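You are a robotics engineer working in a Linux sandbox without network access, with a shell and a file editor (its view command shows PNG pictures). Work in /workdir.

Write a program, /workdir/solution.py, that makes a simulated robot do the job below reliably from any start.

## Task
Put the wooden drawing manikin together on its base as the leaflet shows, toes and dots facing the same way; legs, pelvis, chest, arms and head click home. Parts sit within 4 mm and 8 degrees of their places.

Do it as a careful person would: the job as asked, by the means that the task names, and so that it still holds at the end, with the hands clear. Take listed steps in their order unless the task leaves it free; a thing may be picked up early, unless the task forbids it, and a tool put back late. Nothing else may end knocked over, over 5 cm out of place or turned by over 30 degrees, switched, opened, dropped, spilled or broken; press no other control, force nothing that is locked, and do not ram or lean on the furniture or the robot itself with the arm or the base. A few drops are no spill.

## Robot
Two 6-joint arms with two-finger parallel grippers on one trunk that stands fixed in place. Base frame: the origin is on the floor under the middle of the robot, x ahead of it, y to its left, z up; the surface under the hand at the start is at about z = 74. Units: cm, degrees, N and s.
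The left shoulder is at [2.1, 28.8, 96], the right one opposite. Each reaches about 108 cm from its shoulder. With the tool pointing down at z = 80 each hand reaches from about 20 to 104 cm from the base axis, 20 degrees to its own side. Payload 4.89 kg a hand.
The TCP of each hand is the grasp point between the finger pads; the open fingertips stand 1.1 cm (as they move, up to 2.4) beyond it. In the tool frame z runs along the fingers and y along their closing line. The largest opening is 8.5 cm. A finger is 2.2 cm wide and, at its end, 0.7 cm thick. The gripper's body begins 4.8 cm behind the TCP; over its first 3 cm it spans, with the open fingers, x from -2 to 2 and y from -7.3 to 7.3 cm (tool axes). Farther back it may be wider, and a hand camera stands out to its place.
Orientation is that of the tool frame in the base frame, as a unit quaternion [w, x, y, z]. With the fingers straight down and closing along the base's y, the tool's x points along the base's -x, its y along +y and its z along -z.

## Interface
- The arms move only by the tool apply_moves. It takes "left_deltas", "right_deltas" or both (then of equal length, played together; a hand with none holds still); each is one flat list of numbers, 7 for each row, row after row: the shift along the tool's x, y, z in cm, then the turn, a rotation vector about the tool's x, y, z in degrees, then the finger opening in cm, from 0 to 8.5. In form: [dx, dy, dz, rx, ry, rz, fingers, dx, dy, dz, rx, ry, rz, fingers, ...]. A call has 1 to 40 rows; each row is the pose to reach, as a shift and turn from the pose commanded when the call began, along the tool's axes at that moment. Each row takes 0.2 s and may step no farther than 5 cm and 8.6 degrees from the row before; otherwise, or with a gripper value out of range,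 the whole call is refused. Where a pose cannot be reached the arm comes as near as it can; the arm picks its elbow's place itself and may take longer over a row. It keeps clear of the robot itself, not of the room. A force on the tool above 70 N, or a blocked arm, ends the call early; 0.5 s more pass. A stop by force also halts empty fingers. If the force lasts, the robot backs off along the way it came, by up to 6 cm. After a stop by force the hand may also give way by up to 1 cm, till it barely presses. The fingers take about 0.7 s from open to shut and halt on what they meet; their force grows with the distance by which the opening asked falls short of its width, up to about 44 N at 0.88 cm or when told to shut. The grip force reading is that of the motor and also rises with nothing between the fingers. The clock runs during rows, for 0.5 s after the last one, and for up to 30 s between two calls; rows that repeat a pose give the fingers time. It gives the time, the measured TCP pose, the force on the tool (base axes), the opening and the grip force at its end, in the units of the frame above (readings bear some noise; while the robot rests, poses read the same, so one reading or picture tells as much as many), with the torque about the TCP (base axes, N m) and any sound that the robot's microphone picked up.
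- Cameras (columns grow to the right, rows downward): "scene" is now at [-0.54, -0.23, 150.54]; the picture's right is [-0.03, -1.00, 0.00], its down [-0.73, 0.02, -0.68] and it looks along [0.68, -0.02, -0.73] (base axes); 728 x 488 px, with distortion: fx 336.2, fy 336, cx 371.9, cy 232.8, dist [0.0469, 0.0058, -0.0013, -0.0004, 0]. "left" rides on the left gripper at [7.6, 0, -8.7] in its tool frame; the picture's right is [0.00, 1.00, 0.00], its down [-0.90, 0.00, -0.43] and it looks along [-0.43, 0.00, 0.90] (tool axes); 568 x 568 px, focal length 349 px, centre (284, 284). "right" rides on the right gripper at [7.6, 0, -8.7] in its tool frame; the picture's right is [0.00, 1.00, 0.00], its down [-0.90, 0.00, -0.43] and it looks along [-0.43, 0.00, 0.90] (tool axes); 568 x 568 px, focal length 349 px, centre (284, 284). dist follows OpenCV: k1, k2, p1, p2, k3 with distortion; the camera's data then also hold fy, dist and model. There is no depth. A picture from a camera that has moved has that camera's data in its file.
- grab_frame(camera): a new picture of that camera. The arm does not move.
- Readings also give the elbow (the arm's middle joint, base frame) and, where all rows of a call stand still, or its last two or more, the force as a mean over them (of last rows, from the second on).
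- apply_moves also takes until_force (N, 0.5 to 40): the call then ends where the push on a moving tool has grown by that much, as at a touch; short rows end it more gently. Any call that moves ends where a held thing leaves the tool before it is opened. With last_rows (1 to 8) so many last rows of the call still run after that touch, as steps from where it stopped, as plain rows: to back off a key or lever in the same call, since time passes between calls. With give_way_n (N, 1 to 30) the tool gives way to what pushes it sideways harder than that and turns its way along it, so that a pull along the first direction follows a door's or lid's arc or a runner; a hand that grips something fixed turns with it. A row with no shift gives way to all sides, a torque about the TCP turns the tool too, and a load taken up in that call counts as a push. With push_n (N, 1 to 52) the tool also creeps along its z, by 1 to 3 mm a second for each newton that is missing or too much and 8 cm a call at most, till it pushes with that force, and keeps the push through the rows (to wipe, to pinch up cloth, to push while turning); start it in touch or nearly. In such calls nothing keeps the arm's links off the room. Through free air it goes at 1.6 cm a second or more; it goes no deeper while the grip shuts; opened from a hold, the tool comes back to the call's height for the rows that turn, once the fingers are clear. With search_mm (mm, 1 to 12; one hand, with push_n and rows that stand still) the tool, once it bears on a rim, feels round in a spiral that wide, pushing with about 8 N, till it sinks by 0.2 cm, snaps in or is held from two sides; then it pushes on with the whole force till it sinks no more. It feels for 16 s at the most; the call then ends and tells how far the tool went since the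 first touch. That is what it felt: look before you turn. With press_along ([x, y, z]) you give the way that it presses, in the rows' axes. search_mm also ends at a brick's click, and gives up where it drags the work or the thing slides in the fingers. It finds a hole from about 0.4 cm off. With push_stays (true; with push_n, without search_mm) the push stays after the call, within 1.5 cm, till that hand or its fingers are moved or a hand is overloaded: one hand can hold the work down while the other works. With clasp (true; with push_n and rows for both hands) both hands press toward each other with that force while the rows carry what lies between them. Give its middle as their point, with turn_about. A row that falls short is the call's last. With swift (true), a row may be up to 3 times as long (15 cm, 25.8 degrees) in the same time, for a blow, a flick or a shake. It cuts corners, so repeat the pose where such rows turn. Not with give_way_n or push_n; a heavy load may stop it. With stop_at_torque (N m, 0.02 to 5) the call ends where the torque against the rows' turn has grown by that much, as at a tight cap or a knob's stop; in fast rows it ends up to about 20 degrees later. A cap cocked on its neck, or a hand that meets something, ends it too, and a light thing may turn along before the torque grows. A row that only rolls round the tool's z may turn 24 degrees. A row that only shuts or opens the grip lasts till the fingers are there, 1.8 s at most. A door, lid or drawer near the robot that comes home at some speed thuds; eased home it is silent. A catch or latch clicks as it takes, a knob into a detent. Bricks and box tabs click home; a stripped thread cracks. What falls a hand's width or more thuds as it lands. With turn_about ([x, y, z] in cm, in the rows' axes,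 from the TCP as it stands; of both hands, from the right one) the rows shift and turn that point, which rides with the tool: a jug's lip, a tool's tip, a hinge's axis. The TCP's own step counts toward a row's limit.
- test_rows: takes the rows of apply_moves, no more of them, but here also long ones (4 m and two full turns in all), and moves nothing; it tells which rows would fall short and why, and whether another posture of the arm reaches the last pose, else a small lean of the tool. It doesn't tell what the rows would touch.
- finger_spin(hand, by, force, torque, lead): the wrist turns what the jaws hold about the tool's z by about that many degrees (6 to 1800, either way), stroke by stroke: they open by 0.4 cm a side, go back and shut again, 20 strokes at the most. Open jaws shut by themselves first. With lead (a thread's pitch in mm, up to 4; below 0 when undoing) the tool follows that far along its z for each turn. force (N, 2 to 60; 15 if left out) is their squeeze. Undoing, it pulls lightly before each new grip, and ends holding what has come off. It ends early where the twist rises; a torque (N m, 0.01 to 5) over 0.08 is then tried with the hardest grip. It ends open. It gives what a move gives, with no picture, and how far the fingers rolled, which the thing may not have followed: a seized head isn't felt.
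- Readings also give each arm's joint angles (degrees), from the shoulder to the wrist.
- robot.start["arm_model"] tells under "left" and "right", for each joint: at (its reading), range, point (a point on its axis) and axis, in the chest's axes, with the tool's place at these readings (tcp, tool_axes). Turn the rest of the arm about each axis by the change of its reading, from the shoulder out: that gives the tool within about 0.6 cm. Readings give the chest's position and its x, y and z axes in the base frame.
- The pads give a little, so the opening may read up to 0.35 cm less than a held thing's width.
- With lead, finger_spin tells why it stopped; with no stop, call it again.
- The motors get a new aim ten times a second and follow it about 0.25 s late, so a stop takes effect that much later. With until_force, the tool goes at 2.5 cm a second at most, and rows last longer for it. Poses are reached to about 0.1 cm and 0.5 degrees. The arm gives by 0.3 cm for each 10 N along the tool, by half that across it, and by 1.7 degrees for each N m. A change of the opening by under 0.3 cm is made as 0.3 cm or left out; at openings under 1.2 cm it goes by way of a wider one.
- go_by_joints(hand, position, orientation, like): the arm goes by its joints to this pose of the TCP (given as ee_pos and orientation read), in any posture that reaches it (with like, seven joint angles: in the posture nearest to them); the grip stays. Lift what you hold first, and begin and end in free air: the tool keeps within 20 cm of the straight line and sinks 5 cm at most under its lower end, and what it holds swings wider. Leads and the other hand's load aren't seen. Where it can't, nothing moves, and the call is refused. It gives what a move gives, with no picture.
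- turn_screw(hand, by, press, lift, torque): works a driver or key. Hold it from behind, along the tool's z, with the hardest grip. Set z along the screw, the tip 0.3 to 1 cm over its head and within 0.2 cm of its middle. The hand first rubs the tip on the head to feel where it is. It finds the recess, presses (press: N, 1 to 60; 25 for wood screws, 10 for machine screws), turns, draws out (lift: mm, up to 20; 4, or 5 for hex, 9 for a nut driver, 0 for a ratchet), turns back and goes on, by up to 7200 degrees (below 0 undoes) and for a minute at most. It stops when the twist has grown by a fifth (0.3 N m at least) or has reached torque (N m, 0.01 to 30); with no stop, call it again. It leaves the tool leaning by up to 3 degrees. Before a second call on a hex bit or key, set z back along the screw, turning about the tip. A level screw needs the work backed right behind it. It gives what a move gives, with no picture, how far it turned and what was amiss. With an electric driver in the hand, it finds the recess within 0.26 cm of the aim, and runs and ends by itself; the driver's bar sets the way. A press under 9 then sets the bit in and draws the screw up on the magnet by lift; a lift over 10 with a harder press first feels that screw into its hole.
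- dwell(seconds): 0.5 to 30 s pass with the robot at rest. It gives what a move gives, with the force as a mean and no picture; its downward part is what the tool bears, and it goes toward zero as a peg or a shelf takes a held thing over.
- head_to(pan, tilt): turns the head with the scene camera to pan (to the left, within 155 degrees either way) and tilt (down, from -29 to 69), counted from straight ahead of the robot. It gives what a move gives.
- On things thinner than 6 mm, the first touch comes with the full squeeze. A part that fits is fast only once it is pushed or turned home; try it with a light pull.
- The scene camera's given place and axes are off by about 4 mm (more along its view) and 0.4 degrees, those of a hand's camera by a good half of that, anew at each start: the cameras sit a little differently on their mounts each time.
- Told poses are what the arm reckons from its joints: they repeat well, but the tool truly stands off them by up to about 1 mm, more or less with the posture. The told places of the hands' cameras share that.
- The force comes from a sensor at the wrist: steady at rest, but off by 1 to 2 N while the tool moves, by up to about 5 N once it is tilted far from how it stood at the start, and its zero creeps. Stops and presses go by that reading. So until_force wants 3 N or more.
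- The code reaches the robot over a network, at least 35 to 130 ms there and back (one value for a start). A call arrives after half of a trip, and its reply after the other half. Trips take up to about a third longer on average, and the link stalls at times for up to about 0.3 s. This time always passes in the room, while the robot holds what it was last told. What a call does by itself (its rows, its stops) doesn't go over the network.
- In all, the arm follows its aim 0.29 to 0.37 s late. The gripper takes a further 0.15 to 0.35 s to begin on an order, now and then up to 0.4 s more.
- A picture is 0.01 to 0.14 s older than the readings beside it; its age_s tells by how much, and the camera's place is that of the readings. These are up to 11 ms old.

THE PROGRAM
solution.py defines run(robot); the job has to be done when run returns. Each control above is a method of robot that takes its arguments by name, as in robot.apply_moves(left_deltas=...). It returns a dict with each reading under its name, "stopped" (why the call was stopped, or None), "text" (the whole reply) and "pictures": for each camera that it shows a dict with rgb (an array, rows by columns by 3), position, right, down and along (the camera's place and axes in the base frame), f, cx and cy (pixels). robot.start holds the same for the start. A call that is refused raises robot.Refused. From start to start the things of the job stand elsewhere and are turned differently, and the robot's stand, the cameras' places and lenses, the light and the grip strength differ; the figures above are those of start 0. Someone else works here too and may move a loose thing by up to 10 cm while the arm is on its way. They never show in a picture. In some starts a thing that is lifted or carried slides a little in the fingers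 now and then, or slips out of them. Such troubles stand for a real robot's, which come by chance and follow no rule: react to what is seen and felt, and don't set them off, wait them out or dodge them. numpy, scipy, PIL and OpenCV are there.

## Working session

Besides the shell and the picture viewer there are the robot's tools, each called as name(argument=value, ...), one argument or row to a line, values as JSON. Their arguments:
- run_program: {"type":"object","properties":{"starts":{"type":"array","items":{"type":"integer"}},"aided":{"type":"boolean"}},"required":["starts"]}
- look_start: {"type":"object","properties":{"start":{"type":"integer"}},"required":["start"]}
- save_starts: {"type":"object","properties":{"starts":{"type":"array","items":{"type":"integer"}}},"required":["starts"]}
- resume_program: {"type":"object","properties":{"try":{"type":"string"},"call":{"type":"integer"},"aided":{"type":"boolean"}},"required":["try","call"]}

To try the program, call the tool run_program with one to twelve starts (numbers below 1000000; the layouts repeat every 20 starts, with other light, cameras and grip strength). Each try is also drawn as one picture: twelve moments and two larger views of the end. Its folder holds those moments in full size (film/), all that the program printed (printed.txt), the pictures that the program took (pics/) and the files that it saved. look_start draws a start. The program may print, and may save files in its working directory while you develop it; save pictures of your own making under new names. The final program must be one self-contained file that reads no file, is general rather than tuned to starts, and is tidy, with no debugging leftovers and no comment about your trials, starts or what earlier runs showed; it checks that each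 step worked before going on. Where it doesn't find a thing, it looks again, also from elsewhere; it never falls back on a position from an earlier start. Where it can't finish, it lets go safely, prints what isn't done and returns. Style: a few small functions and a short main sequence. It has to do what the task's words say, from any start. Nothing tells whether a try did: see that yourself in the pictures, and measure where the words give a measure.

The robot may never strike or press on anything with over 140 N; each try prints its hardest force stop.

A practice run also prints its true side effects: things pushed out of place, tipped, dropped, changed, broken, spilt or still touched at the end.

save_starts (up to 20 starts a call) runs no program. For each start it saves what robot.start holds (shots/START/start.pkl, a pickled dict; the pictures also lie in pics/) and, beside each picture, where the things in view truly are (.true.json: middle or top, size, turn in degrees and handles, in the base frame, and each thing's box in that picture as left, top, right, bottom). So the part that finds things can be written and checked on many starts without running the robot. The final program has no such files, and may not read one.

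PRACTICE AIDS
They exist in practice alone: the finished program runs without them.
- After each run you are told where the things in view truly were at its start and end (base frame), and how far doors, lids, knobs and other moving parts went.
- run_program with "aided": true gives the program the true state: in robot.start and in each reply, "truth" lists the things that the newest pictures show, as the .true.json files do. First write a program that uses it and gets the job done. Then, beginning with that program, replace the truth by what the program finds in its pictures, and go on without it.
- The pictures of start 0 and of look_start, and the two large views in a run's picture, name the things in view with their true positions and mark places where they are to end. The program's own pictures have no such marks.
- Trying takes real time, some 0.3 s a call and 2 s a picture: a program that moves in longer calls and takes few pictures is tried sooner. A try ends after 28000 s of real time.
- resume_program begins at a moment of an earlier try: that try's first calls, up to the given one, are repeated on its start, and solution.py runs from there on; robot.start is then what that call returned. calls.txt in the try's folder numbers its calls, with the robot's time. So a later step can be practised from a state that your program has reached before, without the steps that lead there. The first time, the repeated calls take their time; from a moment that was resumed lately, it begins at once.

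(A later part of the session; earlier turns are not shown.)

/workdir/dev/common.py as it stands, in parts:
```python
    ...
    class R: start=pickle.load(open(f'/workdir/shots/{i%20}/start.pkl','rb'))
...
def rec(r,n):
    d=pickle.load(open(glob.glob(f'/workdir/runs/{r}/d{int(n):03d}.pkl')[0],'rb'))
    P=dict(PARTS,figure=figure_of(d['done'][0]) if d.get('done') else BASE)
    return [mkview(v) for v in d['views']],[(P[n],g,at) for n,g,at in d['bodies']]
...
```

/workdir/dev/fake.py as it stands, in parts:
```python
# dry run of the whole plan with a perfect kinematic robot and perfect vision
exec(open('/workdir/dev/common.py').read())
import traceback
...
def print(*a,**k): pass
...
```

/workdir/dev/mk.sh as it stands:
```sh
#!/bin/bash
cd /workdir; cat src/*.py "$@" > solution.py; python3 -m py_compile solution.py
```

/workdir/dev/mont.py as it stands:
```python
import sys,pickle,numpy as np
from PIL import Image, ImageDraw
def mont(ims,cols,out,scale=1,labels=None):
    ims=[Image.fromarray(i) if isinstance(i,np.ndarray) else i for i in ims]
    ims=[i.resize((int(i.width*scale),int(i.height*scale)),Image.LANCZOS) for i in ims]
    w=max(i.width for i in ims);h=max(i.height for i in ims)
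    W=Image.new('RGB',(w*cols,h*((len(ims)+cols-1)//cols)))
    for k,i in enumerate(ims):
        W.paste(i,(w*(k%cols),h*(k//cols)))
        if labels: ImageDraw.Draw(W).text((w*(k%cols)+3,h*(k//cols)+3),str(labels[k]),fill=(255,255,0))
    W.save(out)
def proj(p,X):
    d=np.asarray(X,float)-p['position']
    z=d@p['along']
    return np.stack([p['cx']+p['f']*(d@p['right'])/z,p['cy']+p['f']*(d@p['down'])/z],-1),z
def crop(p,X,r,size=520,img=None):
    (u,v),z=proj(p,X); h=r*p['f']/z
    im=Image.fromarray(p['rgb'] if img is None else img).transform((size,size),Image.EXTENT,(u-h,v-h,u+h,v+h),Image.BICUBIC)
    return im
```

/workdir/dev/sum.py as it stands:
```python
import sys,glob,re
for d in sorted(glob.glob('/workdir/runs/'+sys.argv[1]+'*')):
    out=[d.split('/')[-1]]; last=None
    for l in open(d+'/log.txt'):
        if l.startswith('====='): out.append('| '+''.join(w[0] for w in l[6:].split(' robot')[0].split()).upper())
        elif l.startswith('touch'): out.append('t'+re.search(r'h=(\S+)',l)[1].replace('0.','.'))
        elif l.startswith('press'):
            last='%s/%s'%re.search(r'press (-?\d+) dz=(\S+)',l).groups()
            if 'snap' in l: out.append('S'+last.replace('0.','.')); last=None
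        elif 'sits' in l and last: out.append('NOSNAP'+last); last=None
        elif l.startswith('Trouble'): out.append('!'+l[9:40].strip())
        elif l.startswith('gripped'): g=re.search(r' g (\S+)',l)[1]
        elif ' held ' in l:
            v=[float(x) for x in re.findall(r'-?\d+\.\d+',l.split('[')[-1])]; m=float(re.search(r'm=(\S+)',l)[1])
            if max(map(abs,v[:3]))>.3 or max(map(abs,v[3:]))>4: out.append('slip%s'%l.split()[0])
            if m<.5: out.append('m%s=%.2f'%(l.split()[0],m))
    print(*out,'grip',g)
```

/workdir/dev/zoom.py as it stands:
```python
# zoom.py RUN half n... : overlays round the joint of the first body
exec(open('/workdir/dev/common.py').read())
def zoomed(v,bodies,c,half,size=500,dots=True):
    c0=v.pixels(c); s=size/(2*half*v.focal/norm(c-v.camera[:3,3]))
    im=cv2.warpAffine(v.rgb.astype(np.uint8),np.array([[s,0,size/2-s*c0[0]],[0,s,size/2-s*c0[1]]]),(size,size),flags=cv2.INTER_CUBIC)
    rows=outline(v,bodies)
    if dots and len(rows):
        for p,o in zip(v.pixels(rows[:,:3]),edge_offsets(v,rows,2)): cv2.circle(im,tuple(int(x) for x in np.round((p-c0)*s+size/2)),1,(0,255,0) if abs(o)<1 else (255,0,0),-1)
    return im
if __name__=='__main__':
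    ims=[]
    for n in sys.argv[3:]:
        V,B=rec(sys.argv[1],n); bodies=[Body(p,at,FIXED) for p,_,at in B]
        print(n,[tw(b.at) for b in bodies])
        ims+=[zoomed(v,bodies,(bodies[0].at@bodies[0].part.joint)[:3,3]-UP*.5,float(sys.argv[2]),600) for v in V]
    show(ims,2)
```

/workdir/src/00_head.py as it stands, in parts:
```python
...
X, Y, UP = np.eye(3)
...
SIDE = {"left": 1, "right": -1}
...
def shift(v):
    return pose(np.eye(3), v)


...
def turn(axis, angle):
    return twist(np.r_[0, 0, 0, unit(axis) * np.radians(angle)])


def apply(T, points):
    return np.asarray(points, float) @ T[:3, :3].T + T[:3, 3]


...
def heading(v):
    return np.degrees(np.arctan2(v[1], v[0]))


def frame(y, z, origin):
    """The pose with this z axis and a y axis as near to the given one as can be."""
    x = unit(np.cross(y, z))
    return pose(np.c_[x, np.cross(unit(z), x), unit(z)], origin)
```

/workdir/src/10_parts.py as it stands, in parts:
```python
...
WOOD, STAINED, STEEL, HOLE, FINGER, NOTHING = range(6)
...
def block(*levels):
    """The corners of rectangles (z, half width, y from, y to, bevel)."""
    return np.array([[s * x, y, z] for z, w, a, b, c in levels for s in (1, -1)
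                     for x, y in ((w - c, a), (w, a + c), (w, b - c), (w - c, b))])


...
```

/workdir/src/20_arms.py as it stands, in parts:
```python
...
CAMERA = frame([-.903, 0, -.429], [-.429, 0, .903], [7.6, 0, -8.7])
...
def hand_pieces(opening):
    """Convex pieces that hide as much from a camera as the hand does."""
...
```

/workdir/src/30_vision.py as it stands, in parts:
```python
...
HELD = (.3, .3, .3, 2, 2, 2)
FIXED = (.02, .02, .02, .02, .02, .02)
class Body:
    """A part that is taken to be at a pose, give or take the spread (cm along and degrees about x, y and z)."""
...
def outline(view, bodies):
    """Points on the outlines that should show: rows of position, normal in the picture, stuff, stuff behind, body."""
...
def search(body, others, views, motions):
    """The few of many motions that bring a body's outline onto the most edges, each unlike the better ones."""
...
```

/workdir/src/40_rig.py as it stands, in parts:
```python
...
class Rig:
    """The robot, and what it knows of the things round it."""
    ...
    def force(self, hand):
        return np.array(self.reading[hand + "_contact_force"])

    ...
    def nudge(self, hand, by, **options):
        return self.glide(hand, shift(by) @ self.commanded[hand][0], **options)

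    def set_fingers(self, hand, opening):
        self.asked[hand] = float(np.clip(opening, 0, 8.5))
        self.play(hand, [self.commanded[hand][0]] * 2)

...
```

```bash
cd /workdir && head -20 runs/025_start40/log.txt | cut -c1-200; sed -i 's/    out=\[d.split/    g=0; out=[d.split/' dev/sum.py; python3 dev/sum.py 025; grep -B6 -A6 Trouble runs/025_start47/log.txt | cut -c1-200
```

```text
0 survey bent arm m=0.00 d=[-0.00 -0.00 0.00 | -0.0 0.0 -0.0] 0.00 0.00 0.00 0.00 0.00 0.00 0.00 0.00 
1 base base m=0.99 d=[-0.27 0.02 0.50 | -0.0 0.0 -0.4] 
base gripped t 68.5 [58.44 -9.54 77.81] F [0.0, -0.1, 0.8] T [-0.01, -0.01, 0.0] w 3.36 g 0.5 stop stopped in row 3 ( {}
2 base base m=0.99 d=[0.21 0.11 0.49 | -0.0 0.0 0.2] 
3 base base m=0.99 d=[-0.02 -0.00 0.51 | -0.0 0.0 0.0] 
base gripped t 91.0 [58.65 -9.49 77.79] F [-1.7, -1.3, 2.4] T [0.03, 0.04, 0.0] w 3.49 g 1.2 stop  {}
4 base base m=0.99 d=[0.15 0.09 0.51 | -0.0 0.0 0.1] 
5 base base m=0.99 d=[-0.00 -0.01 0.51 | -0.0 0.0 -0.0] 
base gripped t 120.1 [58.72 -9.39 77.77] F [-0.7, -0.4, 1.9] T [0.06, -0.1, 0.0] w 3.53 g 0.0 stop  {}
6 base base m=0.99 d=[0.29 0.03 0.52 | -0.0 0.0 0.2] 
7 base base m=1.00 d=[0.02 -0.02 0.52 | -0.0 0.0 -0.0] 
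base gripped t 146.9 [59.   -9.4  77.79] F [-1.8, -1.3, 2.3] T [0.02, 0.03, 0.0] w 3.57 g 1.4 stop  {}
8 base base m=0.99 d=[0.15 0.09 0.49 | -0.0 0.0 0.2] 
9 base base m=0.99 d=[0.02 -0.01 0.50 | -0.0 0.0 -0.0] 
base gripped t 170.0 [59.13 -9.39 77.82] F [-1.0, -0.7, 1.2] T [0.07, -0.02, 0.01] w 3.32 g 0.4 stop stopped in row 3 ( {}
10 base base m=0.99 d=[0.22 0.08 0.51 | -0.0 0.0 -0.1] 
Trouble: the base did not follow the hand
11 survey bent arm m=0.00 d=[-0.00 0.00 -0.00 | -0.0 -0.0 0.0] 0.00 0.00 0.00 0.00 0.00 0.00 0.00 0.00 
12 base base m=0.99 d=[-0.05 0.25 0.49 | -0.0 0.0 -0.1] 
base gripped t 247.2 [59.34 -9.29 77.75] F [0.2, -0.3, 3.1] T [0.06, -0.05, 0.03] w 3.57 g 0.9 stop  {}
025_start40 !the base did not follow the han !the base did not follow the han !the base did not follow the han !the base did not follow the han !the base did not follow the han grip 0
025_start42 | SL t.09 S16/-.15 | BL t.68 t.45 t.47 t.13 S9/-.17 | P t.15 S13/-.15 | WB t.03 | C t.13 S8/-.12 | BA slip53 t1.38 t.16 S3/-.14 | SA t.20 S14/-.27 | H t.51 S8/-.53 grip 44.0
025_start43 | SL t.10 S6/-.14 | BL t.11 S14/-.17 | P t.85 t.19 S11/-.17 | WB t.03 | C t.13 S9/-.11 | BA t.10 S18/-.20 | SA t.12 S13/-.24 | H t.57 S6/-.55 grip 37.8
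025_start44 | SL slip7 t.10 S8/-.13 | BL slip14 slip17 t.14 S12/-.60 | P t.95 t.95 t1.00 t.98 t.92 t.16 S16/-.13 | WB t.02 | C slip48 t.20 S19/-.22 | BA slip56 t.10 S8/-.17 | SA t.16 S16/-.27 | H slip67 slip68 t.76 NOSNAP16/-0.61 S14/-.27 grip 38.9
025_start47 | SL t.10 S12/-.13 | BL slip14 t.14 S8/-.15 | P slip31 m31=0.45 !the left hand has no clear way | P t.17 S9/-.15 | WB t-.02 | C t.13 S8/-.11 | BA t.10 S14/-.15 | SA !the straight arm is not in its | SA t1.43 t1.41 t1.49 t1.35 t1.49 t1.45 t.17 S21/-.48 | H t.48 S8/-.47 grip 34.6
025_start61 !the pelvis is no longer in the | SL t.11 S18/-.23 | BL slip21 t.12 S12/-.13 | P t.13 S14/-.13 | WB t.07 | C t.14 S9/-.12 | BA slip57 t.11 S16/-.14 | SA t.15 S11/-.21 | H slip69 t.73 S11/-.63 grip 36.0
gripped t 421.4 [90.55 -3.81 76.33] F [1.0, -1.9, 3.5] T [0.24, 0.16, 0.05] w 5.61 g 34.7 stop  {}
28 held chest m=0.98 d=[0.02 0.03 -0.07 | -0.1 -0.0 0.0] 0.00 [0.02 0.04 0.07 | 0.1 -0.1 -0.0]
29 examine pelvis m=0.88 d=[0.01 0.01 -0.02 | -0.1 0.2 -0.1] 0.88 
30 before grip pelvis m=0.87 d=[-0.09 -0.05 0.01 | -0.4 -0.1 0.0] 
gripped t 471.4 [63.5  -3.63 76.41] F [1.2, 0.2, -0.4] T [-0.01, 0.15, 0.02] w 5.37 g 34.4 stop  {}
31 held pelvis m=0.45 d=[0.16 0.11 -0.23 | 6.9 -6.1 -1.6] 0.95 [-0.89 0.07 1.05 | -1.2 32.0 1.5]
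Trouble: the left hand has no clear way
32 survey straight arm m=0.00 d=[-0.00 0.00 0.00 | 0.0 -0.0 0.0] 0.00 0.00 0.00 0.00 0.00 0.00 
===== pelvis robot time 515.4 cpu 120
33 examine pelvis m=0.85 d=[-0.01 0.00 0.02 | -0.3 0.2 0.1] 0.36 0.85 
34 before grip pelvis m=0.90 d=[-0.09 -0.02 0.02 | -0.8 -0.4 -0.1] 
gripped t 564.4 [62.8  -8.44 76.38] F [1.6, 0.0, -0.4] T [-0.01, 0.17, 0.06] w 5.37 g 34.1 stop  {}
35 held pelvis m=0.88 d=[0.10 0.06 0.04 | -1.4 -1.0 -0.9] 0.95 [0.10 0.02 0.07 | -1.8 -0.3 -0.7]
--
60 held straight arm m=0.87 d=[0.02 0.05 0.19 | 0.1 -0.3 -1.7] 0.78 [-0.15 0.10 0.11 | 1.6 -0.5 -0.4]
   off [-1.52 -0.06 1.14 | -0.0 -0.3 -1.2]
61 held straight arm m=0.88 d=[-0.02 -0.06 0.00 | -0.2 0.1 -0.2] 0.79 [-0.02 0.01 -0.05 | 0.3 0.2 0.0]
   off [-0.01 -0.07 -0.01 | -0.3 -0.3 -0.4]
62 left straight arm m=0.08 d=[-0.09 0.13 0.12 | -0.9 -0.9 -0.2] 0.83 
   sits [-0.23 0.11 0.12 | -0.5 -1.2 -0.1] [72.88 2.87 74.02 | -0.1 0.3 -21.5]
Trouble: the straight arm is not in its place
63 survey straight arm m=0.00 d=[0.00 0.00 -0.00 | 0.0 -0.0 -0.0] 0.00 0.00 
===== straight arm robot time 906.0 cpu 156
64 examine straight arm m=1.00 d=[-0.01 -0.01 0.02 | 0.8 -0.3 -0.0] 1.00 
65 examine straight arm m=1.00 d=[-0.00 -0.00 0.01 | 0.1 -0.2 -0.0] 1.00 
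66 before grip straight arm m=0.97 d=[-0.02 -0.01 0.00 | -0.3 0.1 0.0] 
gripped t 945.1 [81.91 19.63 76.59] F [-1.0, -0.3, 0.5] T [0.03, -0.17, 0.0] w 1.43 g 34.8 stop  {}
```

View /workdir/runs/025_start40/film.png

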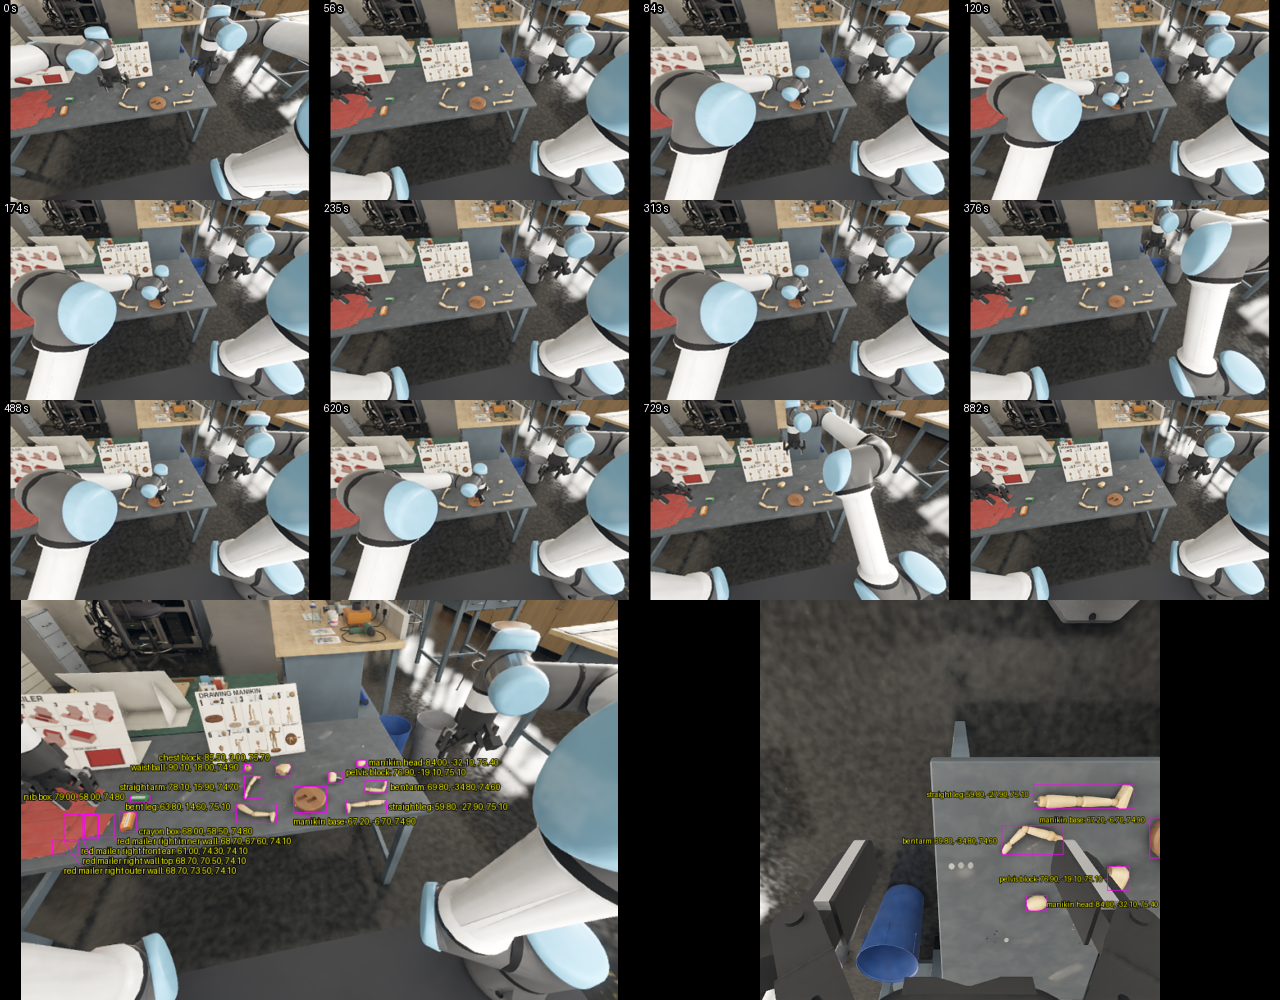

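```bash
cd /workdir && awk '/^67 /{f=1} /===== head/{f=0} f' runs/025_start47/log.txt | cut -c1-170; awk '/===== pelvis/{f=1} /===== waist/{f=0} f' runs/025_start44/log.txt | cut -c1-170 | tail -30
```

```text
67 held straight arm m=0.95 d=[0.08 0.01 -0.13 | -0.4 -0.9 -0.0] 0.57 [-0.04 0.04 0.15 | 0.1 -1.0 0.0]
68 examine straight arm m=1.00 d=[0.01 0.01 -0.03 | -1.4 -0.7 -0.1] 1.00 
69 before grip straight arm m=1.00 d=[-0.02 0.01 -0.02 | 0.3 0.1 -0.2] 
gripped t 991.1 [64.87 16.64 76.74] F [-0.3, -1.9, 0.1] T [0.25, -0.04, 0.08] w 1.43 g 35.4 stop  {}
70 held straight arm m=0.97 d=[0.09 -0.12 0.02 | 0.5 -0.4 -0.6] 0.73 [0.02 -0.17 -0.03 | -0.1 -0.6 0.6]
71 held straight arm m=0.88 d=[-0.05 0.10 0.07 | -0.0 -0.1 -0.5] 0.78 [-0.04 0.12 0.09 | 0.5 -0.1 -0.2]
   off [-1.54 0.07 1.07 | -0.1 -0.4 -0.9]
72 held straight arm m=0.90 d=[-0.00 -0.04 0.02 | -0.0 -0.1 -0.3] 0.82 [-0.01 0.00 -0.03 | 0.3 -0.1 -0.1]
   off [0.08 -0.08 0.02 | 0.3 0.2 -0.3]
touch h=1.43 t 1013.4 [68.26  3.67 96.66] F [-3.0, -1.4, -2.5] T [0.33, -0.25, -0.45] w 1.43 g 35.0 stop stopped in row 7 ( {}
touch h=1.41 t 1020.1 [68.27  3.67 96.61] F [-3.1, -0.8, -1.4] T [0.33, -0.29, -0.5] w 1.43 g 35.1 stop stopped in row 4 ( {}
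   lifted [-0.8  0.3 -0.8]
73 held straight arm m=0.89 d=[0.07 0.02 0.02 | -0.3 -1.1 1.7] 0.80 [-0.01 -0.09 0.01 | -1.7 0.2 -1.1]
   off [-1.55 0.12 1.14 | 0.2 -1.5 0.5]
74 held straight arm m=0.88 d=[0.00 -0.01 -0.02 | 0.1 -0.1 -0.3] 0.81 [0.02 0.00 -0.01 | 0.3 -0.2 -0.1]
   off [-0.00 0.04 0.02 | -0.1 -0.1 -0.3]
touch h=1.49 t 1032.2 [68.14  3.81 96.7 ] F [-2.2, -0.6, -1.9] T [0.28, -0.28, -0.36] w 1.43 g 34.4 stop stopped in row 6 ( {}
touch h=1.35 t 1039.0 [68.08  3.79 96.58] F [-3.0, -0.7, -3.9] T [0.36, -0.26, -0.45] w 1.43 g 35.0 stop stopped in row 5 ( {}
   lifted [-0.3  0.2 -1.3]
75 held straight arm m=0.84 d=[0.05 0.04 0.01 | 0.6 -0.6 0.1] 0.82 [0.02 -0.03 0.04 | -0.3 -0.7 -0.3]
   off [-1.59 -0.11 1.18 | 0.8 -1.9 0.5]
76 held straight arm m=0.86 d=[-0.01 -0.05 0.02 | -0.1 0.1 -0.4] 0.81 [-0.02 0.01 -0.04 | 0.4 0.0 0.0]
   off [0.01 -0.05 0.01 | -0.2 -0.0 -0.3]
touch h=1.49 t 1052.4 [68.16  3.81 96.71] F [-3.5, -0.6, -2.1] T [0.23, -0.22, -0.53] w 1.43 g 34.5 stop stopped in row 6 ( {}
touch h=1.45 t 1059.1 [68.13  3.85 96.67] F [-2.9, -1.0, -2.7] T [0.36, -0.28, -0.47] w 1.43 g 34.6 stop stopped in row 4 ( {}
   lifted [ 0.5 -0.2 -0.4]
77 held straight arm m=0.85 d=[-0.02 0.04 0.00 | 0.3 -0.1 0.9] 0.78 [0.01 -0.00 0.00 | -0.9 -0.1 -0.0]
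   off [-1.49 0.11 1.15 | 1.1 -1.6 0.8]
78 held straight arm m=0.91 d=[0.00 0.01 -0.02 | -0.2 0.1 0.8] 0.82 [0.00 -0.03 -0.00 | -0.7 0.4 0.1]
   off [0.03 0.06 0.00 | -0.1 0.0 0.7]
touch h=0.17 t 1075.1 [68.03  3.69 95.41] F [-2.8, -0.4, -1.4] T [0.3, -0.32, -0.39] w 1.43 g 35.0 stop stopped in row 21  {}
press 21 dz=-0.48 t 1084.4 [68.    3.69 94.93] F [-2.4, -0.2, 19.5] T [0.54, -0.76, -0.44] w 1.43 g 35.0 stop  {'heard': 'snap'}
79 left straight arm m=0.89 d=[-0.07 -0.21 0.03 | -0.8 -1.2 0.8] 0.83 
   sits [-0.01 -0.22 0.01 | -0.1 -1.6 1.1] [72.77 2.85 74.03 | -0.3 0.2 -21.5]
27 before grip pelvis m=0.95 d=[0.02 0.01 -0.03 | -0.3 0.1 0.0] 
gripped t 418.0 [ 96.12 -10.57  76.39] F [0.1, 0.6, 0.3] T [-0.06, 0.02, -0.04] w 5.35 g 38.1 stop  {}
28 held pelvis m=0.88 d=[0.04 0.01 -0.12 | 0.3 -0.3 0.6] 0.00 [0.01 0.03 0.11 | -0.5 -0.3 -0.5]
29 examine pelvis m=0.98 d=[0.01 0.01 -0.03 | -0.7 0.1 -0.3] 0.98 
30 before grip pelvis m=0.91 d=[-0.10 0.00 0.03 | -0.5 0.6 -0.0] 
gripped t 464.0 [ 78.36 -12.14  76.33] F [2.1, -0.9, 2.7] T [0.07, 0.48, 0.04] w 5.35 g 37.9 stop  {}
31 held pelvis m=0.83 d=[0.04 0.04 -0.07 | -0.5 0.1 1.3] 0.00 [-0.03 -0.09 0.07 | 0.6 0.0 -1.2]
32 held pelvis m=0.74 d=[0.01 -0.06 0.04 | 0.8 0.0 -4.2] 0.76 [-0.05 0.08 -0.00 | 3.8 0.6 2.0]
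   off [0.00 0.01 0.96 | 0.7 0.4 -4.3]
33 held pelvis m=0.76 d=[-0.02 -0.00 -0.02 | -0.3 0.1 0.0] 0.72 [0.01 -0.02 0.03 | -0.0 -0.4 -0.0]
   off [0.04 -0.00 -0.04 | -0.3 0.3 0.1]
touch h=0.95 t 486.1 [73.73  4.74 92.06] F [-2.1, -1.7, -0.3] T [0.11, -0.13, 0.03] w 5.35 g 38.4 stop stopped in row 6 ( {}
touch h=0.95 t 492.8 [73.71  4.77 92.06] F [-2.1, -2.3, 0.7] T [0.16, -0.13, 0.03] w 5.35 g 37.9 stop stopped in row 4 ( {}
   lifted [ 0.6 -0.4  0.4]
34 held pelvis m=0.73 d=[0.00 -0.02 -0.01 | 1.4 -0.7 0.2] 0.74 [0.01 0.01 -0.03 | -0.1 0.3 -0.1]
   off [0.01 0.01 0.98 | 0.9 0.3 -4.2]
35 held pelvis m=0.75 d=[-0.04 -0.01 0.01 | -0.4 0.3 -0.1] 0.72 [-0.02 -0.04 0.03 | 0.2 -0.5 -0.0]
   off [-0.04 -0.06 0.06 | -0.3 0.3 -0.1]
touch h=1.00 t 505.7 [73.77  4.73 92.09] F [-1.0, -1.4, -0.3] T [0.1, -0.05, -0.08] w 5.35 g 38.7 stop stopped in row 6 ( {}
touch h=0.98 t 512.4 [73.74  4.78 92.07] F [-1.9, -1.8, 1.0] T [0.11, -0.14, 0.0] w 5.35 g 38.2 stop stopped in row 4 ( {}
   lifted [ 0.3  0.1 -0.5]
36 held pelvis m=0.73 d=[0.06 -0.01 -0.05 | 0.4 -0.5 -0.2] 0.74 [0.06 0.07 -0.01 | 0.0 0.6 0.3]
   off [0.09 -0.04 0.99 | 0.9 0.3 -6.1]
37 held pelvis m=0.79 d=[0.00 0.01 0.03 | -0.1 0.1 -0.2] 0.74 [-0.02 0.00 -0.02 | 0.2 -0.1 0.0]
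   off [0.05 0.01 -0.00 | -0.2 0.0 -0.3]
touch h=0.92 t 525.9 [73.61  4.86 92.  ] F [-1.7, -2.1, 0.2] T [0.16, -0.13, -0.02] w 5.35 g 38.4 stop stopped in row 6 ( {}
touch h=0.16 t 533.7 [73.57  4.84 91.25] F [-2.0, -2.3, 0.2] T [0.14, -0.09, -0.01] w 5.35 g 38.2 stop stopped in row 10  {}
press 16 dz=-0.13 t 540.1 [73.56  4.86 91.12] F [-3.2, -2.0, 16.0] T [0.12, 0.17, -0.1] w 5.35 g 38.5 stop  {'heard': 'snap'}
38 left pelvis m=0.80 d=[-0.03 0.05 0.04 | -0.2 1.5 4.7] 0.82 
   sits [-0.07 0.02 0.04 | -0.6 1.3 2.3] [72.93 3.11 73.96 | 0.2 0.0 -19.3]
```

```bash
cd /workdir && python3 dev/zoom.py 025_start44 5 33 38 && cp pics/m.png pics/m1.png && python3 dev/zoom.py 025_start47 4 74 79
```

```text
33 ['[73.46 4.02 91.14 | 0.1 0.2 -22.9]', '[73.08 3.18 73.97 | 0.3 -0.1 -23.0]']
38 ['[73.20 4.05 90.00 | -0.2 1.4 -16.9]', '[72.93 3.11 73.96 | 0.2 0.0 -19.3]']
74 ['[69.79 5.31 101.22 | -0.2 0.0 -21.5]', '[72.98 2.92 74.02 | -0.0 0.1 -21.3]']
79 ['[69.53 5.13 99.47 | -0.6 -1.4 -20.4]', '[72.77 2.85 74.03 | -0.3 0.2 -21.5]']
```

View /workdir/pics/m1.png

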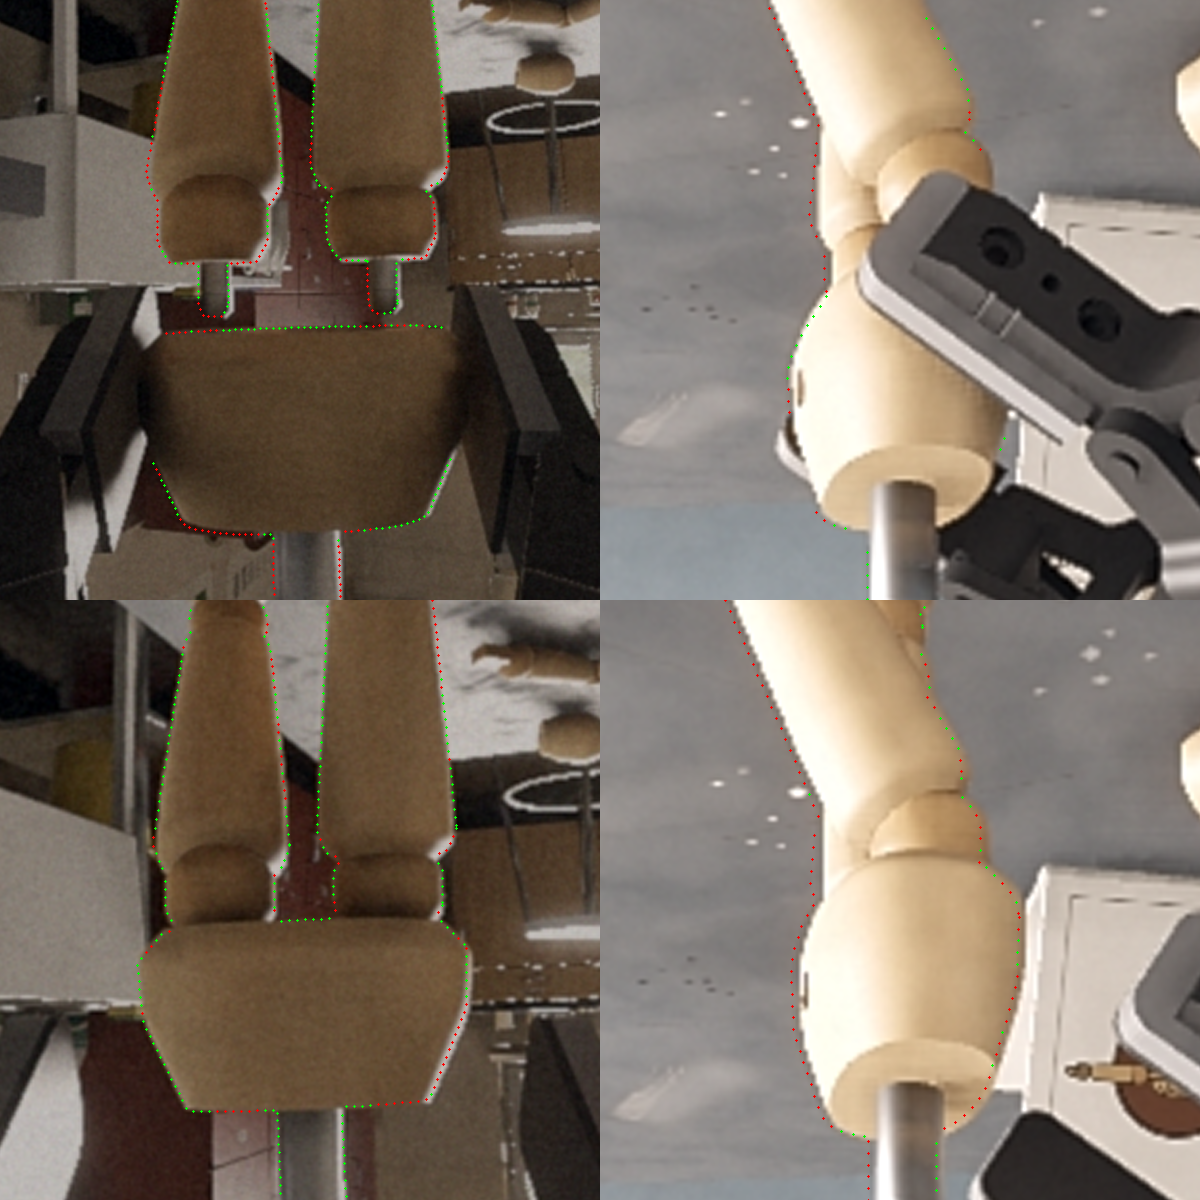

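View /workdir/pics/m.png

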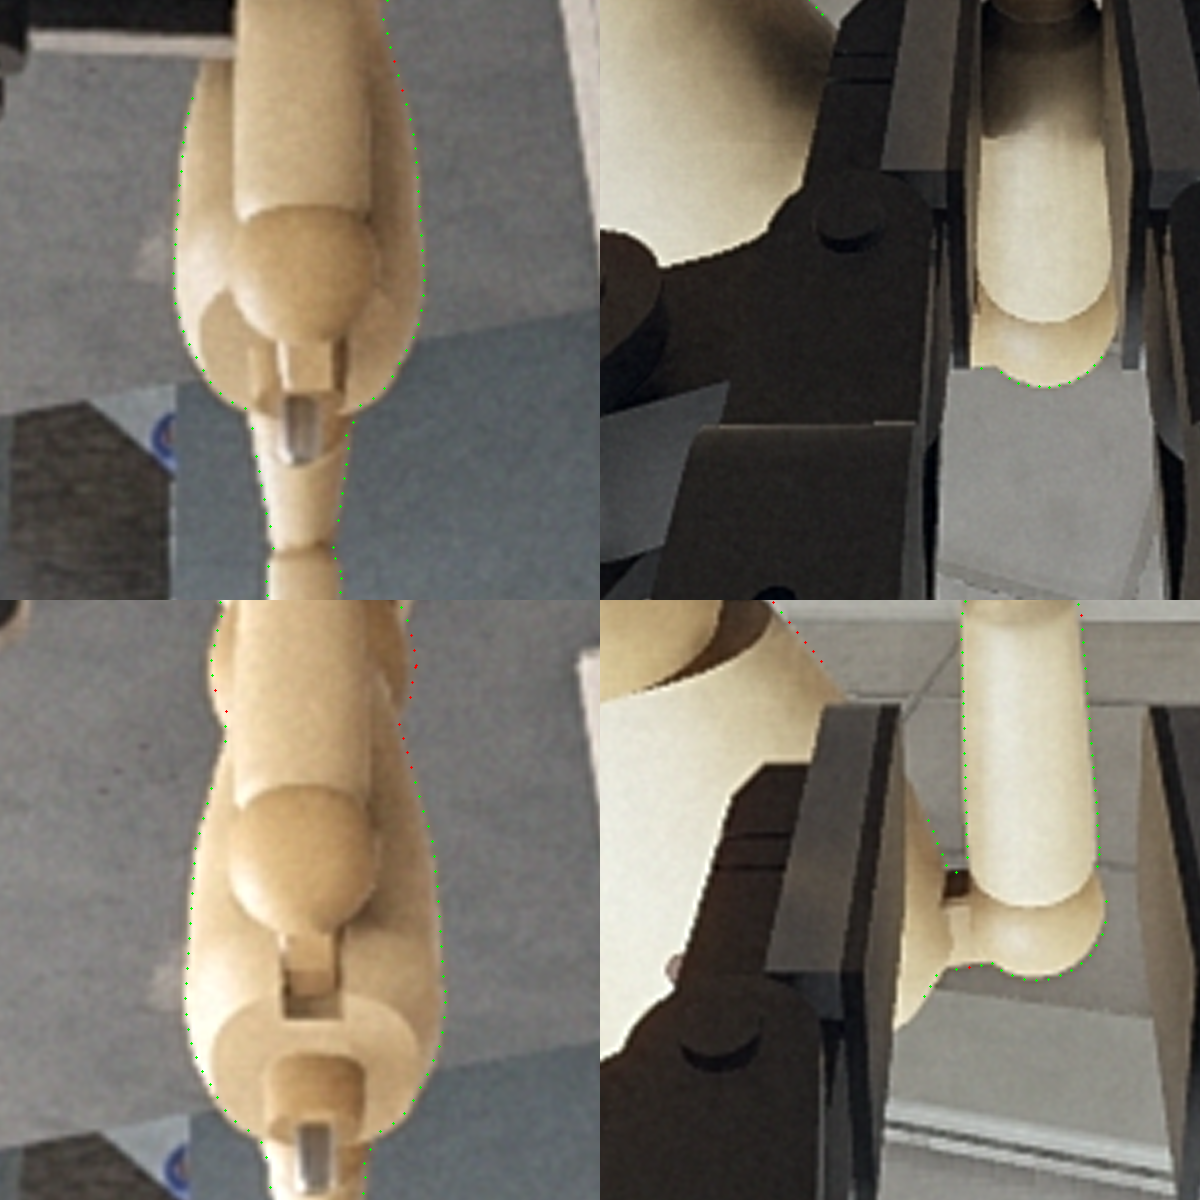

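```bash
cd /workdir && grep -B2 "^touch" runs/025_start43/log.txt | grep held | cut -c1-40; cat > dev/t12.py <<'E'
exec(open('/workdir/dev/common.py').read())
import re
def post(bodies, views):
    spread = np.concatenate([b.spread for b in bodies] + [np.repeat([.05, .001], 3)] * len(views))
    lhs=np.diag(spread**-2.); S=(len(spread)//6,6); cnt=[]
    for v, view in enumerate(views, len(bodies)):
        rows = outline(view, bodies); which=rows[:,7].astype(int); cnt.append((which==0).sum())
        p, normals = apply(inv(view.camera), rows[:, :3]), rows[:, 3:5]
        pull = np.c_[normals, -(normals * p[:, :2]).sum(1) / p[:, 2]] * view.focal / p[:, 2:]
        J = np.zeros((len(rows),) + S); J[:, v] = -np.c_[pull, np.cross(p, pull)]
        for k, body in enumerate(bodies):
            M, own = inv(body.at @ body.pivot) @ view.camera, which == k
            local = pull[own] @ M[:3, :3].T
            J[own, k] = np.c_[local, np.cross(apply(M, p[own]), local)]
        J=J.reshape(len(rows),-1); lhs+=J.T@J*.4
    C=inv(lhs)[:6,:6]; b=bodies[0]; r=(b.at@b.part.joint)[:3,3]-b.guess[:3,3]; R=bodies[1].at[:3,:3].T
    A=np.block([[R,-R@np.cross(np.eye(3),r)],[0*R,R]]); sd=np.sqrt(np.diag(A@C@A.T))
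    return '%2.0f,%2.0f,%.1f'%(sd[0]*100,sd[1]*100,np.degrees(sd[5]))
L=open('runs/025_start43/log.txt').read().split('\n')
for i,l in enumerate(L):
    if l.startswith('touch') and ' held ' in L[i-2]:
        V,B=rec('025_start43',L[i-2].split()[0]); bodies=[Body(B[0][0],B[0][2],HELD),Body(B[1][0],B[1][2],FIXED)]
        part=B[0][0]; j=(B[0][2]@part.joint)[:3,3]
        hv=min(V,key=lambda v:norm(v.camera[:3,3]-apply(B[0][2],part.grip.point))); ov=[v for v in V if v is not hv][0]
        tool=hv.camera@inv(CAMERA); print(part.name,'now',post(bodies,[hv,ov]),'heading',round(heading(tool[:3,2])))
        for dip in (18,28,48):
            out=[]
            for a in (-150,-130,-110,-90,-70,-50,50,70,90,110,130,150):
                o=copy(ov); o.camera=shift(j)@turn(UP,heading(tool[:3,2])+a)@turn(Y,dip)@shift(-22*X)@turn(Y,-13)@frame(UP,X,0)
                f=[apply(tool,p) for p in hand_pieces(part.grip.width)]+[apply(o.camera@inv(CAMERA),p) for p in hand_pieces(8.5)]
                o.fingers=[(FINGER,p) for p in f if apply(inv(o.camera),p)[:,2].min()>1]
                out.append('%d:%s'%(a,post(bodies,[hv,o])))
            print('  ',dip,*out)
E
python3 dev/t12.py
```

```text
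11 held straight leg m=0.72 d=[0.00 -0.0
20 held bent leg m=0.79 d=[-0.01 -0.04 0
35 held pelvis m=0.68 d=[-0.01 0.02 0.02
41 held waist ball m=0.76 d=[-0.00 0.04 
47 held chest m=0.82 d=[-0.01 -0.03 0.02
53 held bent arm m=0.88 d=[0.01 0.02 0.0
59 held straight arm m=0.95 d=[0.02 -0.0
66 held head m=0.88 d=[-0.02 0.03 0.01 |
straight leg now  2, 2,0.6 heading -23
   18 -150: 3, 2,0.7 -130: 3, 2,0.7 -110: 2, 2,0.6 -90: 2, 2,0.6 -70: 2, 2,0.6 -50: 3, 2,0.7 50: 3, 2,0.6 70: 2, 2,0.6 90: 2, 2,0.5 110: 2, 2,0.5 130: 3, 2,0.6 150: 3, 2,0.7
   28 -150: 3, 2,0.7 -130: 3, 2,0.6 -110: 2, 2,0.6 -90: 2, 2,0.6 -70: 2, 2,0.6 -50: 3, 2,0.7 50: 3, 2,0.6 70: 2, 2,0.5 90: 2, 2,0.4 110: 2, 2,0.5 130: 3, 2,0.6 150: 3, 2,0.7
   48 -150: 3, 2,0.6 -130: 2, 2,0.6 -110: 2, 2,0.6 -90: 2, 2,0.6 -70: 2, 2,0.6 -50: 3, 2,0.6 50: 3, 2,0.6 70: 2, 2,0.5 90: 2, 2,0.5 110: 2, 2,0.5 130: 3, 2,0.6 150: 3, 2,0.6
bent leg now  3, 2,0.5 heading -19
   18 -150: 4, 2,0.9 -130: 3, 2,0.8 -110: 3, 2,0.6 -90: 3, 2,0.6 -70: 3, 2,0.7 -50: 3, 2,0.8 50: 4, 2,0.8 70: 3, 2,0.7 90: 3, 2,0.5 110: 3, 2,0.6 130: 3, 2,0.7 150: 3, 2,0.9
   28 -150: 3, 2,0.9 -130: 3, 2,0.9 -110: 3, 2,0.6 -90: 3, 2,0.5 -70: 3, 2,0.6 -50: 3, 2,0.8 50: 4, 2,0.8 70: 3, 2,0.6 90: 2, 2,0.5 110: 3, 2,0.6 130: 3, 2,0.7 150: 3, 2,0.8
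   48 -150: 4, 2,0.9 -130: 3, 2,0.9 -110: 3, 2,0.5 -90: 3, 2,0.5 -70: 3, 2,0.5 -50: 3, 2,0.8 50: 3, 2,0.6 70: 3, 2,0.6 90: 3, 2,0.5 110: 3, 2,0.6 130: 3, 2,0.7 150: 3, 2,0.8
pelvis now  2, 3,1.3 heading -114
   18 -150: 3, 4,1.6 -130: 2, 3,1.3 -110: 2, 3,1.3 -90: 2, 3,1.4 -70: 2, 3,1.2 -50: 2, 4,1.5 50: 2, 4,1.6 70: 2, 3,1.2 90: 2, 3,1.4 110: 2, 3,1.3 130: 2, 4,1.5 150: 3, 4,1.6
   28 -150: 2, 4,1.5 -130: 2, 3,1.2 -110: 2, 3,1.1 -90: 2, 3,1.2 -70: 2, 3,1.1 -50: 2, 3,1.3 50: 2, 3,1.4 70: 2, 3,1.1 90: 2, 3,1.2 110: 2, 3,1.1 130: 2, 3,1.2 150: 2, 4,1.6
   48 -150: 2, 3,1.1 -130: 2, 3,1.0 -110: 2, 3,1.0 -90: 2, 3,1.1 -70: 2, 3,1.0 -50: 2, 3,1.2 50: 2, 3,1.2 70: 2, 3,1.1 90: 2, 3,1.0 110: 2, 3,1.1 130: 2, 3,1.1 150: 2, 3,1.2
waist ball now  4, 4,2.0 heading -84
   18 -150: 4, 4,2.0 -130: 4, 4,2.0 -110: 4, 4,2.0 -90: 4, 4,2.0 -70: 3, 4,2.0 -50: 4, 6,2.0 50: 5, 6,2.0 70: 4, 4,2.0 90: 4, 4,2.0 110: 3, 4,2.0 130: 3, 4,2.0 150: 4, 5,2.0
   28 -150: 4, 4,2.0 -130: 4, 4,2.0 -110: 4, 4,2.0 -90: 3, 4,2.0 -70: 5, 8,2.0 -50: 4, 6,2.0 50: 4, 5,2.0 70: 4, 5,2.0 90: 4, 4,2.0 110: 3, 4,2.0 130: 3, 4,2.0 150: 3, 4,2.0
   48 -150: 4, 4,2.0 -130: 4, 3,2.0 -110: 4, 3,2.0 -90: 4, 4,2.0 -70: 4, 5,2.0 -50: 6, 9,2.0 50: 6, 9,2.0 70: 4, 5,2.0 90: 4, 4,2.0 110: 3, 4,2.0 130: 3, 4,2.0 150: 3, 4,2.0
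chest now  2, 3,1.0 heading -113
   18 -150: 2, 3,1.2 -130: 2, 3,1.0 -110: 2, 3,1.0 -90: 2, 3,1.3 -70: 2, 3,0.9 -50: 2, 3,1.1 50: 2, 3,1.1 70: 2, 3,0.9 90: 2, 3,1.3 110: 2, 3,0.9 130: 2, 3,1.0 150: 2, 3,1.3
   28 -150: 2, 3,1.1 -130: 2, 3,1.0 -110: 2, 3,1.1 -90: 2, 3,1.3 -70: 2, 3,0.9 -50: 2, 3,1.2 50: 2, 3,1.2 70: 2, 3,0.9 90: 2, 3,1.2 110: 2, 3,1.0 130: 2, 3,1.0 150: 2, 3,1.2
   48 -150: 2, 3,1.0 -130: 2, 3,0.9 -110: 2, 3,1.0 -90: 2, 3,1.0 -70: 2, 4,1.1 -50: 2, 4,1.1 50: 2, 4,1.2 70: 2, 4,1.1 90: 2, 3,0.9 110: 2, 3,1.1 130: 2, 3,1.0 150: 2, 3,1.0
bent arm now  3, 5,0.4 heading 72
   18 -150: 3,10,0.8 -130: 3,10,0.8 -110: 3, 9,0.7 -90: 3, 5,0.5 -70: 3, 5,0.4 -50: 3, 5,0.4 50: 3, 9,0.7 70: 3, 9,0.8 90: 3,12,0.9 110: 4,12,0.8 130: 3,10,0.8 150: 2, 7,0.6
   28 -150: 3, 9,0.8 -130: 3, 7,0.6 -110: 3, 6,0.5 -90: 3, 5,0.4 -70: 3, 4,0.4 -50: 3, 4,0.4 50: 2, 8,0.7 70: 3, 9,0.8 90: 4,13,1.0 110: 3,12,0.9 130: 3, 8,0.6 150: 2, 6,0.6
   48 -150: 2, 5,0.4 -130: 2, 4,0.3 -110: 2, 4,0.3 -90: 2, 3,0.3 -70: 2, 3,0.3 -50: 2, 4,0.3 50: 2, 6,0.5 70: 2, 7,0.6 90: 4,14,1.0 110: 3,10,0.8 130: 2, 5,0.4 150: 2, 4,0.4
straight arm now  3, 5,1.5 heading 62
   18 -150: 3, 5,1.3 -130: 3, 5,1.3 -110: 3, 5,1.4 -90: 3, 5,1.4 -70: 3, 4,1.3 -50: 3, 5,1.3 50: 3, 4,1.1 70: 3, 4,1.3 90: 3, 5,1.5 110: 3, 5,1.4 130: 3, 5,1.3 150: 3, 5,1.4
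   28 -150: 3, 5,1.3 -130: 3, 5,1.3 -110: 3, 4,1.2 -90: 3, 5,1.5 -70: 3, 5,1.4 -50: 3, 4,1.3 50: 3, 4,1.1 70: 3, 4,1.1 90: 3, 5,1.5 110: 3, 5,1.5 130: 3, 5,1.4 150: 3, 5,1.4
   48 -150: 3, 4,1.2 -130: 3, 4,1.2 -110: 3, 5,1.5 -90: 3, 5,1.5 -70: 3, 5,1.5 -50: 3, 5,1.5 50: 3, 4,1.1 70: 3, 4,1.1 90: 3, 4,1.2 110: 3, 5,1.5 130: 3, 5,1.4 150: 3, 5,1.4
head now  3, 8,2.0 heading -115
   18 -150: 3, 6,2.0 -130: 3, 5,2.0 -110: 3, 4,2.0 -90: 3, 5,2.0 -70: 3, 4,2.0 -50: 3, 5,2.0 50: 3, 5,2.0 70: 3, 4,2.0 90: 3, 4,2.0 110: 3, 5,2.0 130: 3, 5,2.0 150: 3, 6,2.0
   28 -150: 3, 6,2.0 -130: 3, 5,2.0 -110: 3, 5,2.0 -90: 3, 5,2.0 -70: 3, 5,2.0 -50: 3, 7,2.0 50: 3, 6,2.0 70: 3, 5,2.0 90: 3, 5,2.0 110: 3, 6,2.0 130: 3, 5,2.0 150: 3, 5,2.0
   48 -150: 3, 6,2.0 -130: 3, 6,2.0 -110: 3, 7,2.0 -90: 3, 6,2.0 -70: 3, 7,2.0 -50: 3, 7,2.0 50: 3, 8,2.0 70: 3, 7,2.0 90: 3, 6,2.0 110: 3, 8,2.0 130: 3, 7,2.0 150: 3, 7,2.0
```

```bash
cd /workdir && cat > dev/offs.py <<'E'
import sys,glob,re,collections
import numpy as np
R=collections.defaultdict(list); S=collections.defaultdict(list)
AS=[(0,0),(0,0),(0,.12),(0,-.12),(.12,0),(-.12,0)]
for d in sorted(f for a in sys.argv[1:] for f in glob.glob('/workdir/runs/'+a+'*')):
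    k=0; off=None; last=None
    for l in open(d+'/log.txt'):
        if l.startswith('====='): part=l[6:].split(' robot')[0]; k=0
        elif l.startswith('   off'): off=[float(x) for x in re.findall(r'-?\d+\.\d+',l)]
        elif l.startswith('touch'):
            h=float(re.search(r'h=(\S+)',l)[1]); ok=h<(.8 if part=='head' else .32)
            if off: last=[d.split('start')[1],off[0]+AS[k%6][0],off[1]+AS[k%6][1],off[5],'ok' if ok else 'RIM']; R[part].append(last); k+=1; off=None
            elif ok: last[-1]='wig'
        elif 'sits' in l: S[part].append([float(x) for x in re.findall(r'-?\d+\.\d+',l)][:6])
for p in R:
    print(p,'sits mean',np.round(np.median(S[p],0),2) if S[p] else '','sd',np.round(np.std(S[p],0),2) if S[p] else '')
    for t in ('ok','wig','RIM'):
        rs=[r for r in R[p] if r[-1]==t]
        if t=='ok': print('   ok',len(rs),np.round(np.mean([r[1:4] for r in rs],0),2))
        else: print('  ',t,*['%s(%.2f %.2f %.1f)'%tuple(r[:4]) for r in rs])
E
python3 dev/offs.py 015 016 025
```

```text
straight leg sits mean [ 0.03 -0.08 -0.02 -0.2   0.   -0.8 ] sd [0.02 0.01 0.01 0.13 0.1  0.69]
   ok 15 [ 0.02  0.02 -0.18]
   wig
   RIM
bent leg sits mean [ 0.01 -0.03  0.   -0.1   0.3   1.7 ] sd [0.03 0.02 0.02 0.07 0.22 0.89]
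   ok 13 [ 0.02 -0.    0.38]
   wig 1(0.02 0.05 0.3) 42(0.08 -0.03 -0.5)
   RIM 1(0.00 0.03 0.1) 3(0.10 -0.02 1.1) 3(0.00 0.07 0.5) 3(0.05 0.17 0.7) 3(0.04 -0.09 0.2) 3(0.08 -0.05 0.7) 3(-0.11 0.05 -0.3) 42(0.10 0.02 -0.4)
pelvis sits mean [-0.07  0.01  0.02 -0.1   0.6   0.1 ] sd [0.03 0.03 0.03 0.38 0.64 1.15]
   ok 13 [ 0.01 -0.01  0.03]
   wig 43(-0.06 -0.05 0.8) 44(0.05 0.13 -0.3)
   RIM 44(0.04 0.00 0.1) 44(-0.04 -0.06 -0.1)
waist ball sits mean [ 0.02  0.01  0.01 -0.1   0.    0.1 ] sd [0.04 0.03 0.01 0.44 0.23 0.46]
   ok 15 [-0.01  0.02  0.01]
   wig
   RIM
chest sits mean [0.   0.   0.02 0.1  0.3  0.3 ] sd [0.03 0.03 0.02 0.62 0.36 1.11]
   ok 14 [0.01 0.02 0.14]
   wig 4(0.00 0.05 1.0)
   RIM
bent arm sits mean [ 0.   -0.03 -0.01  0.2   1.5  -0.1 ] sd [0.02 0.04 0.01 0.12 0.15 0.51]
   ok 13 [ 0.01 -0.01  0.05]
   wig 5(-0.04 -0.08 0.3) 42(-0.06 0.00 0.0)
   RIM
straight arm sits mean [-0.01 -0.04  0.02  0.15 -1.5  -0.1 ] sd [0.06 0.08 0.03 0.35 0.21 1.05]
   ok 9 [ 0.01 -0.02  0.02]
   wig 4(-0.02 -0.06 -0.3) 9(-0.07 -0.06 0.3)
   RIM 47(0.08 -0.08 -0.3) 47(0.00 0.04 -0.3) 47(0.01 0.07 -0.3)
head sits mean [-0.08  0.05  0.07 -0.2   1.   -0.2 ] sd [0.02 0.05 0.14 0.78 0.84 0.48]
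   ok 5 [-0.02  0.    0.26]
   wig 4(0.04 0.05 0.0) 4(0.04 -0.05 0.1) 5(-0.04 0.12 -0.1) 5(0.02 0.05 0.1) 5(-0.01 0.04 -0.1) 6(0.00 0.04 -0.3) 6(-0.04 0.09 0.0) 6(-0.04 0.19 0.0) 6(0.15 0.01 0.0) 6(0.01 0.01 0.2) 6(-0.02 0.01 -0.1) 6(0.04 0.03 0.3) 6(-0.01 0.05 -0.2) 7(-0.03 0.04 0.1) 8(0.05 0.00 -0.1) 9(-0.03 -0.02 -0.0) 9(0.01 0.09 -0.5) 9(0.05 -0.02 -0.1) 9(0.05 -0.04 -0.3) 9(-0.04 0.12 0.0) 9(0.02 -0.17 -0.1) 9(0.11 0.01 -0.1) 9(-0.11 -0.03 -0.0) 9(-0.06 -0.06 -0.0) 9(0.01 0.02 -0.1) 9(-0.02 0.13 -0.1) 9(0.01 -0.11 0.2) 9(0.11 -0.02 0.1) 9(-0.09 0.02 -0.1)
   RIM 4(-0.02 0.02 -0.1) 6(0.01 0.00 -0.1) 6(0.01 -0.09 -0.2)
```

```bash
cd /workdir && grep -E " (1273.6) " runs/017_start6/calls.txt; grep -E " (807.9) " runs/016_start6/calls.txt; cat > dev/x1.py <<'E'
def run(robot):
    rig = Rig(robot)
    hand = min(SIDE, key=rig.opening); rig.asked[hand] = 0
    rig.nudge(hand, .9 * UP, step=.2); print(rig.force(hand))
    for k in range(4): print(robot.dwell(seconds=2)[hand + '_contact_force'])
    rig.nudge(hand, -.85 * UP, step=.2); rig.set_fingers(hand, 4.5)
    for k in range(4): print(robot.dwell(seconds=2)[hand + '_contact_force'])
E
dev/mk.sh dev/dbg.py dev/x1.py; grep -h lifted runs/025*/log.txt
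```

```text
611 1273.6 s apply_moves
354 807.9 s apply_moves
   lifted [ 0.4  0.4 -1.3]
   lifted [ 0.6 -0.4  0.4]
   lifted [ 0.3  0.1 -0.5]
   lifted [-0.8  0.3 -0.8]
   lifted [-0.3  0.2 -1.3]
   lifted [ 0.5 -0.2 -0.4]
```

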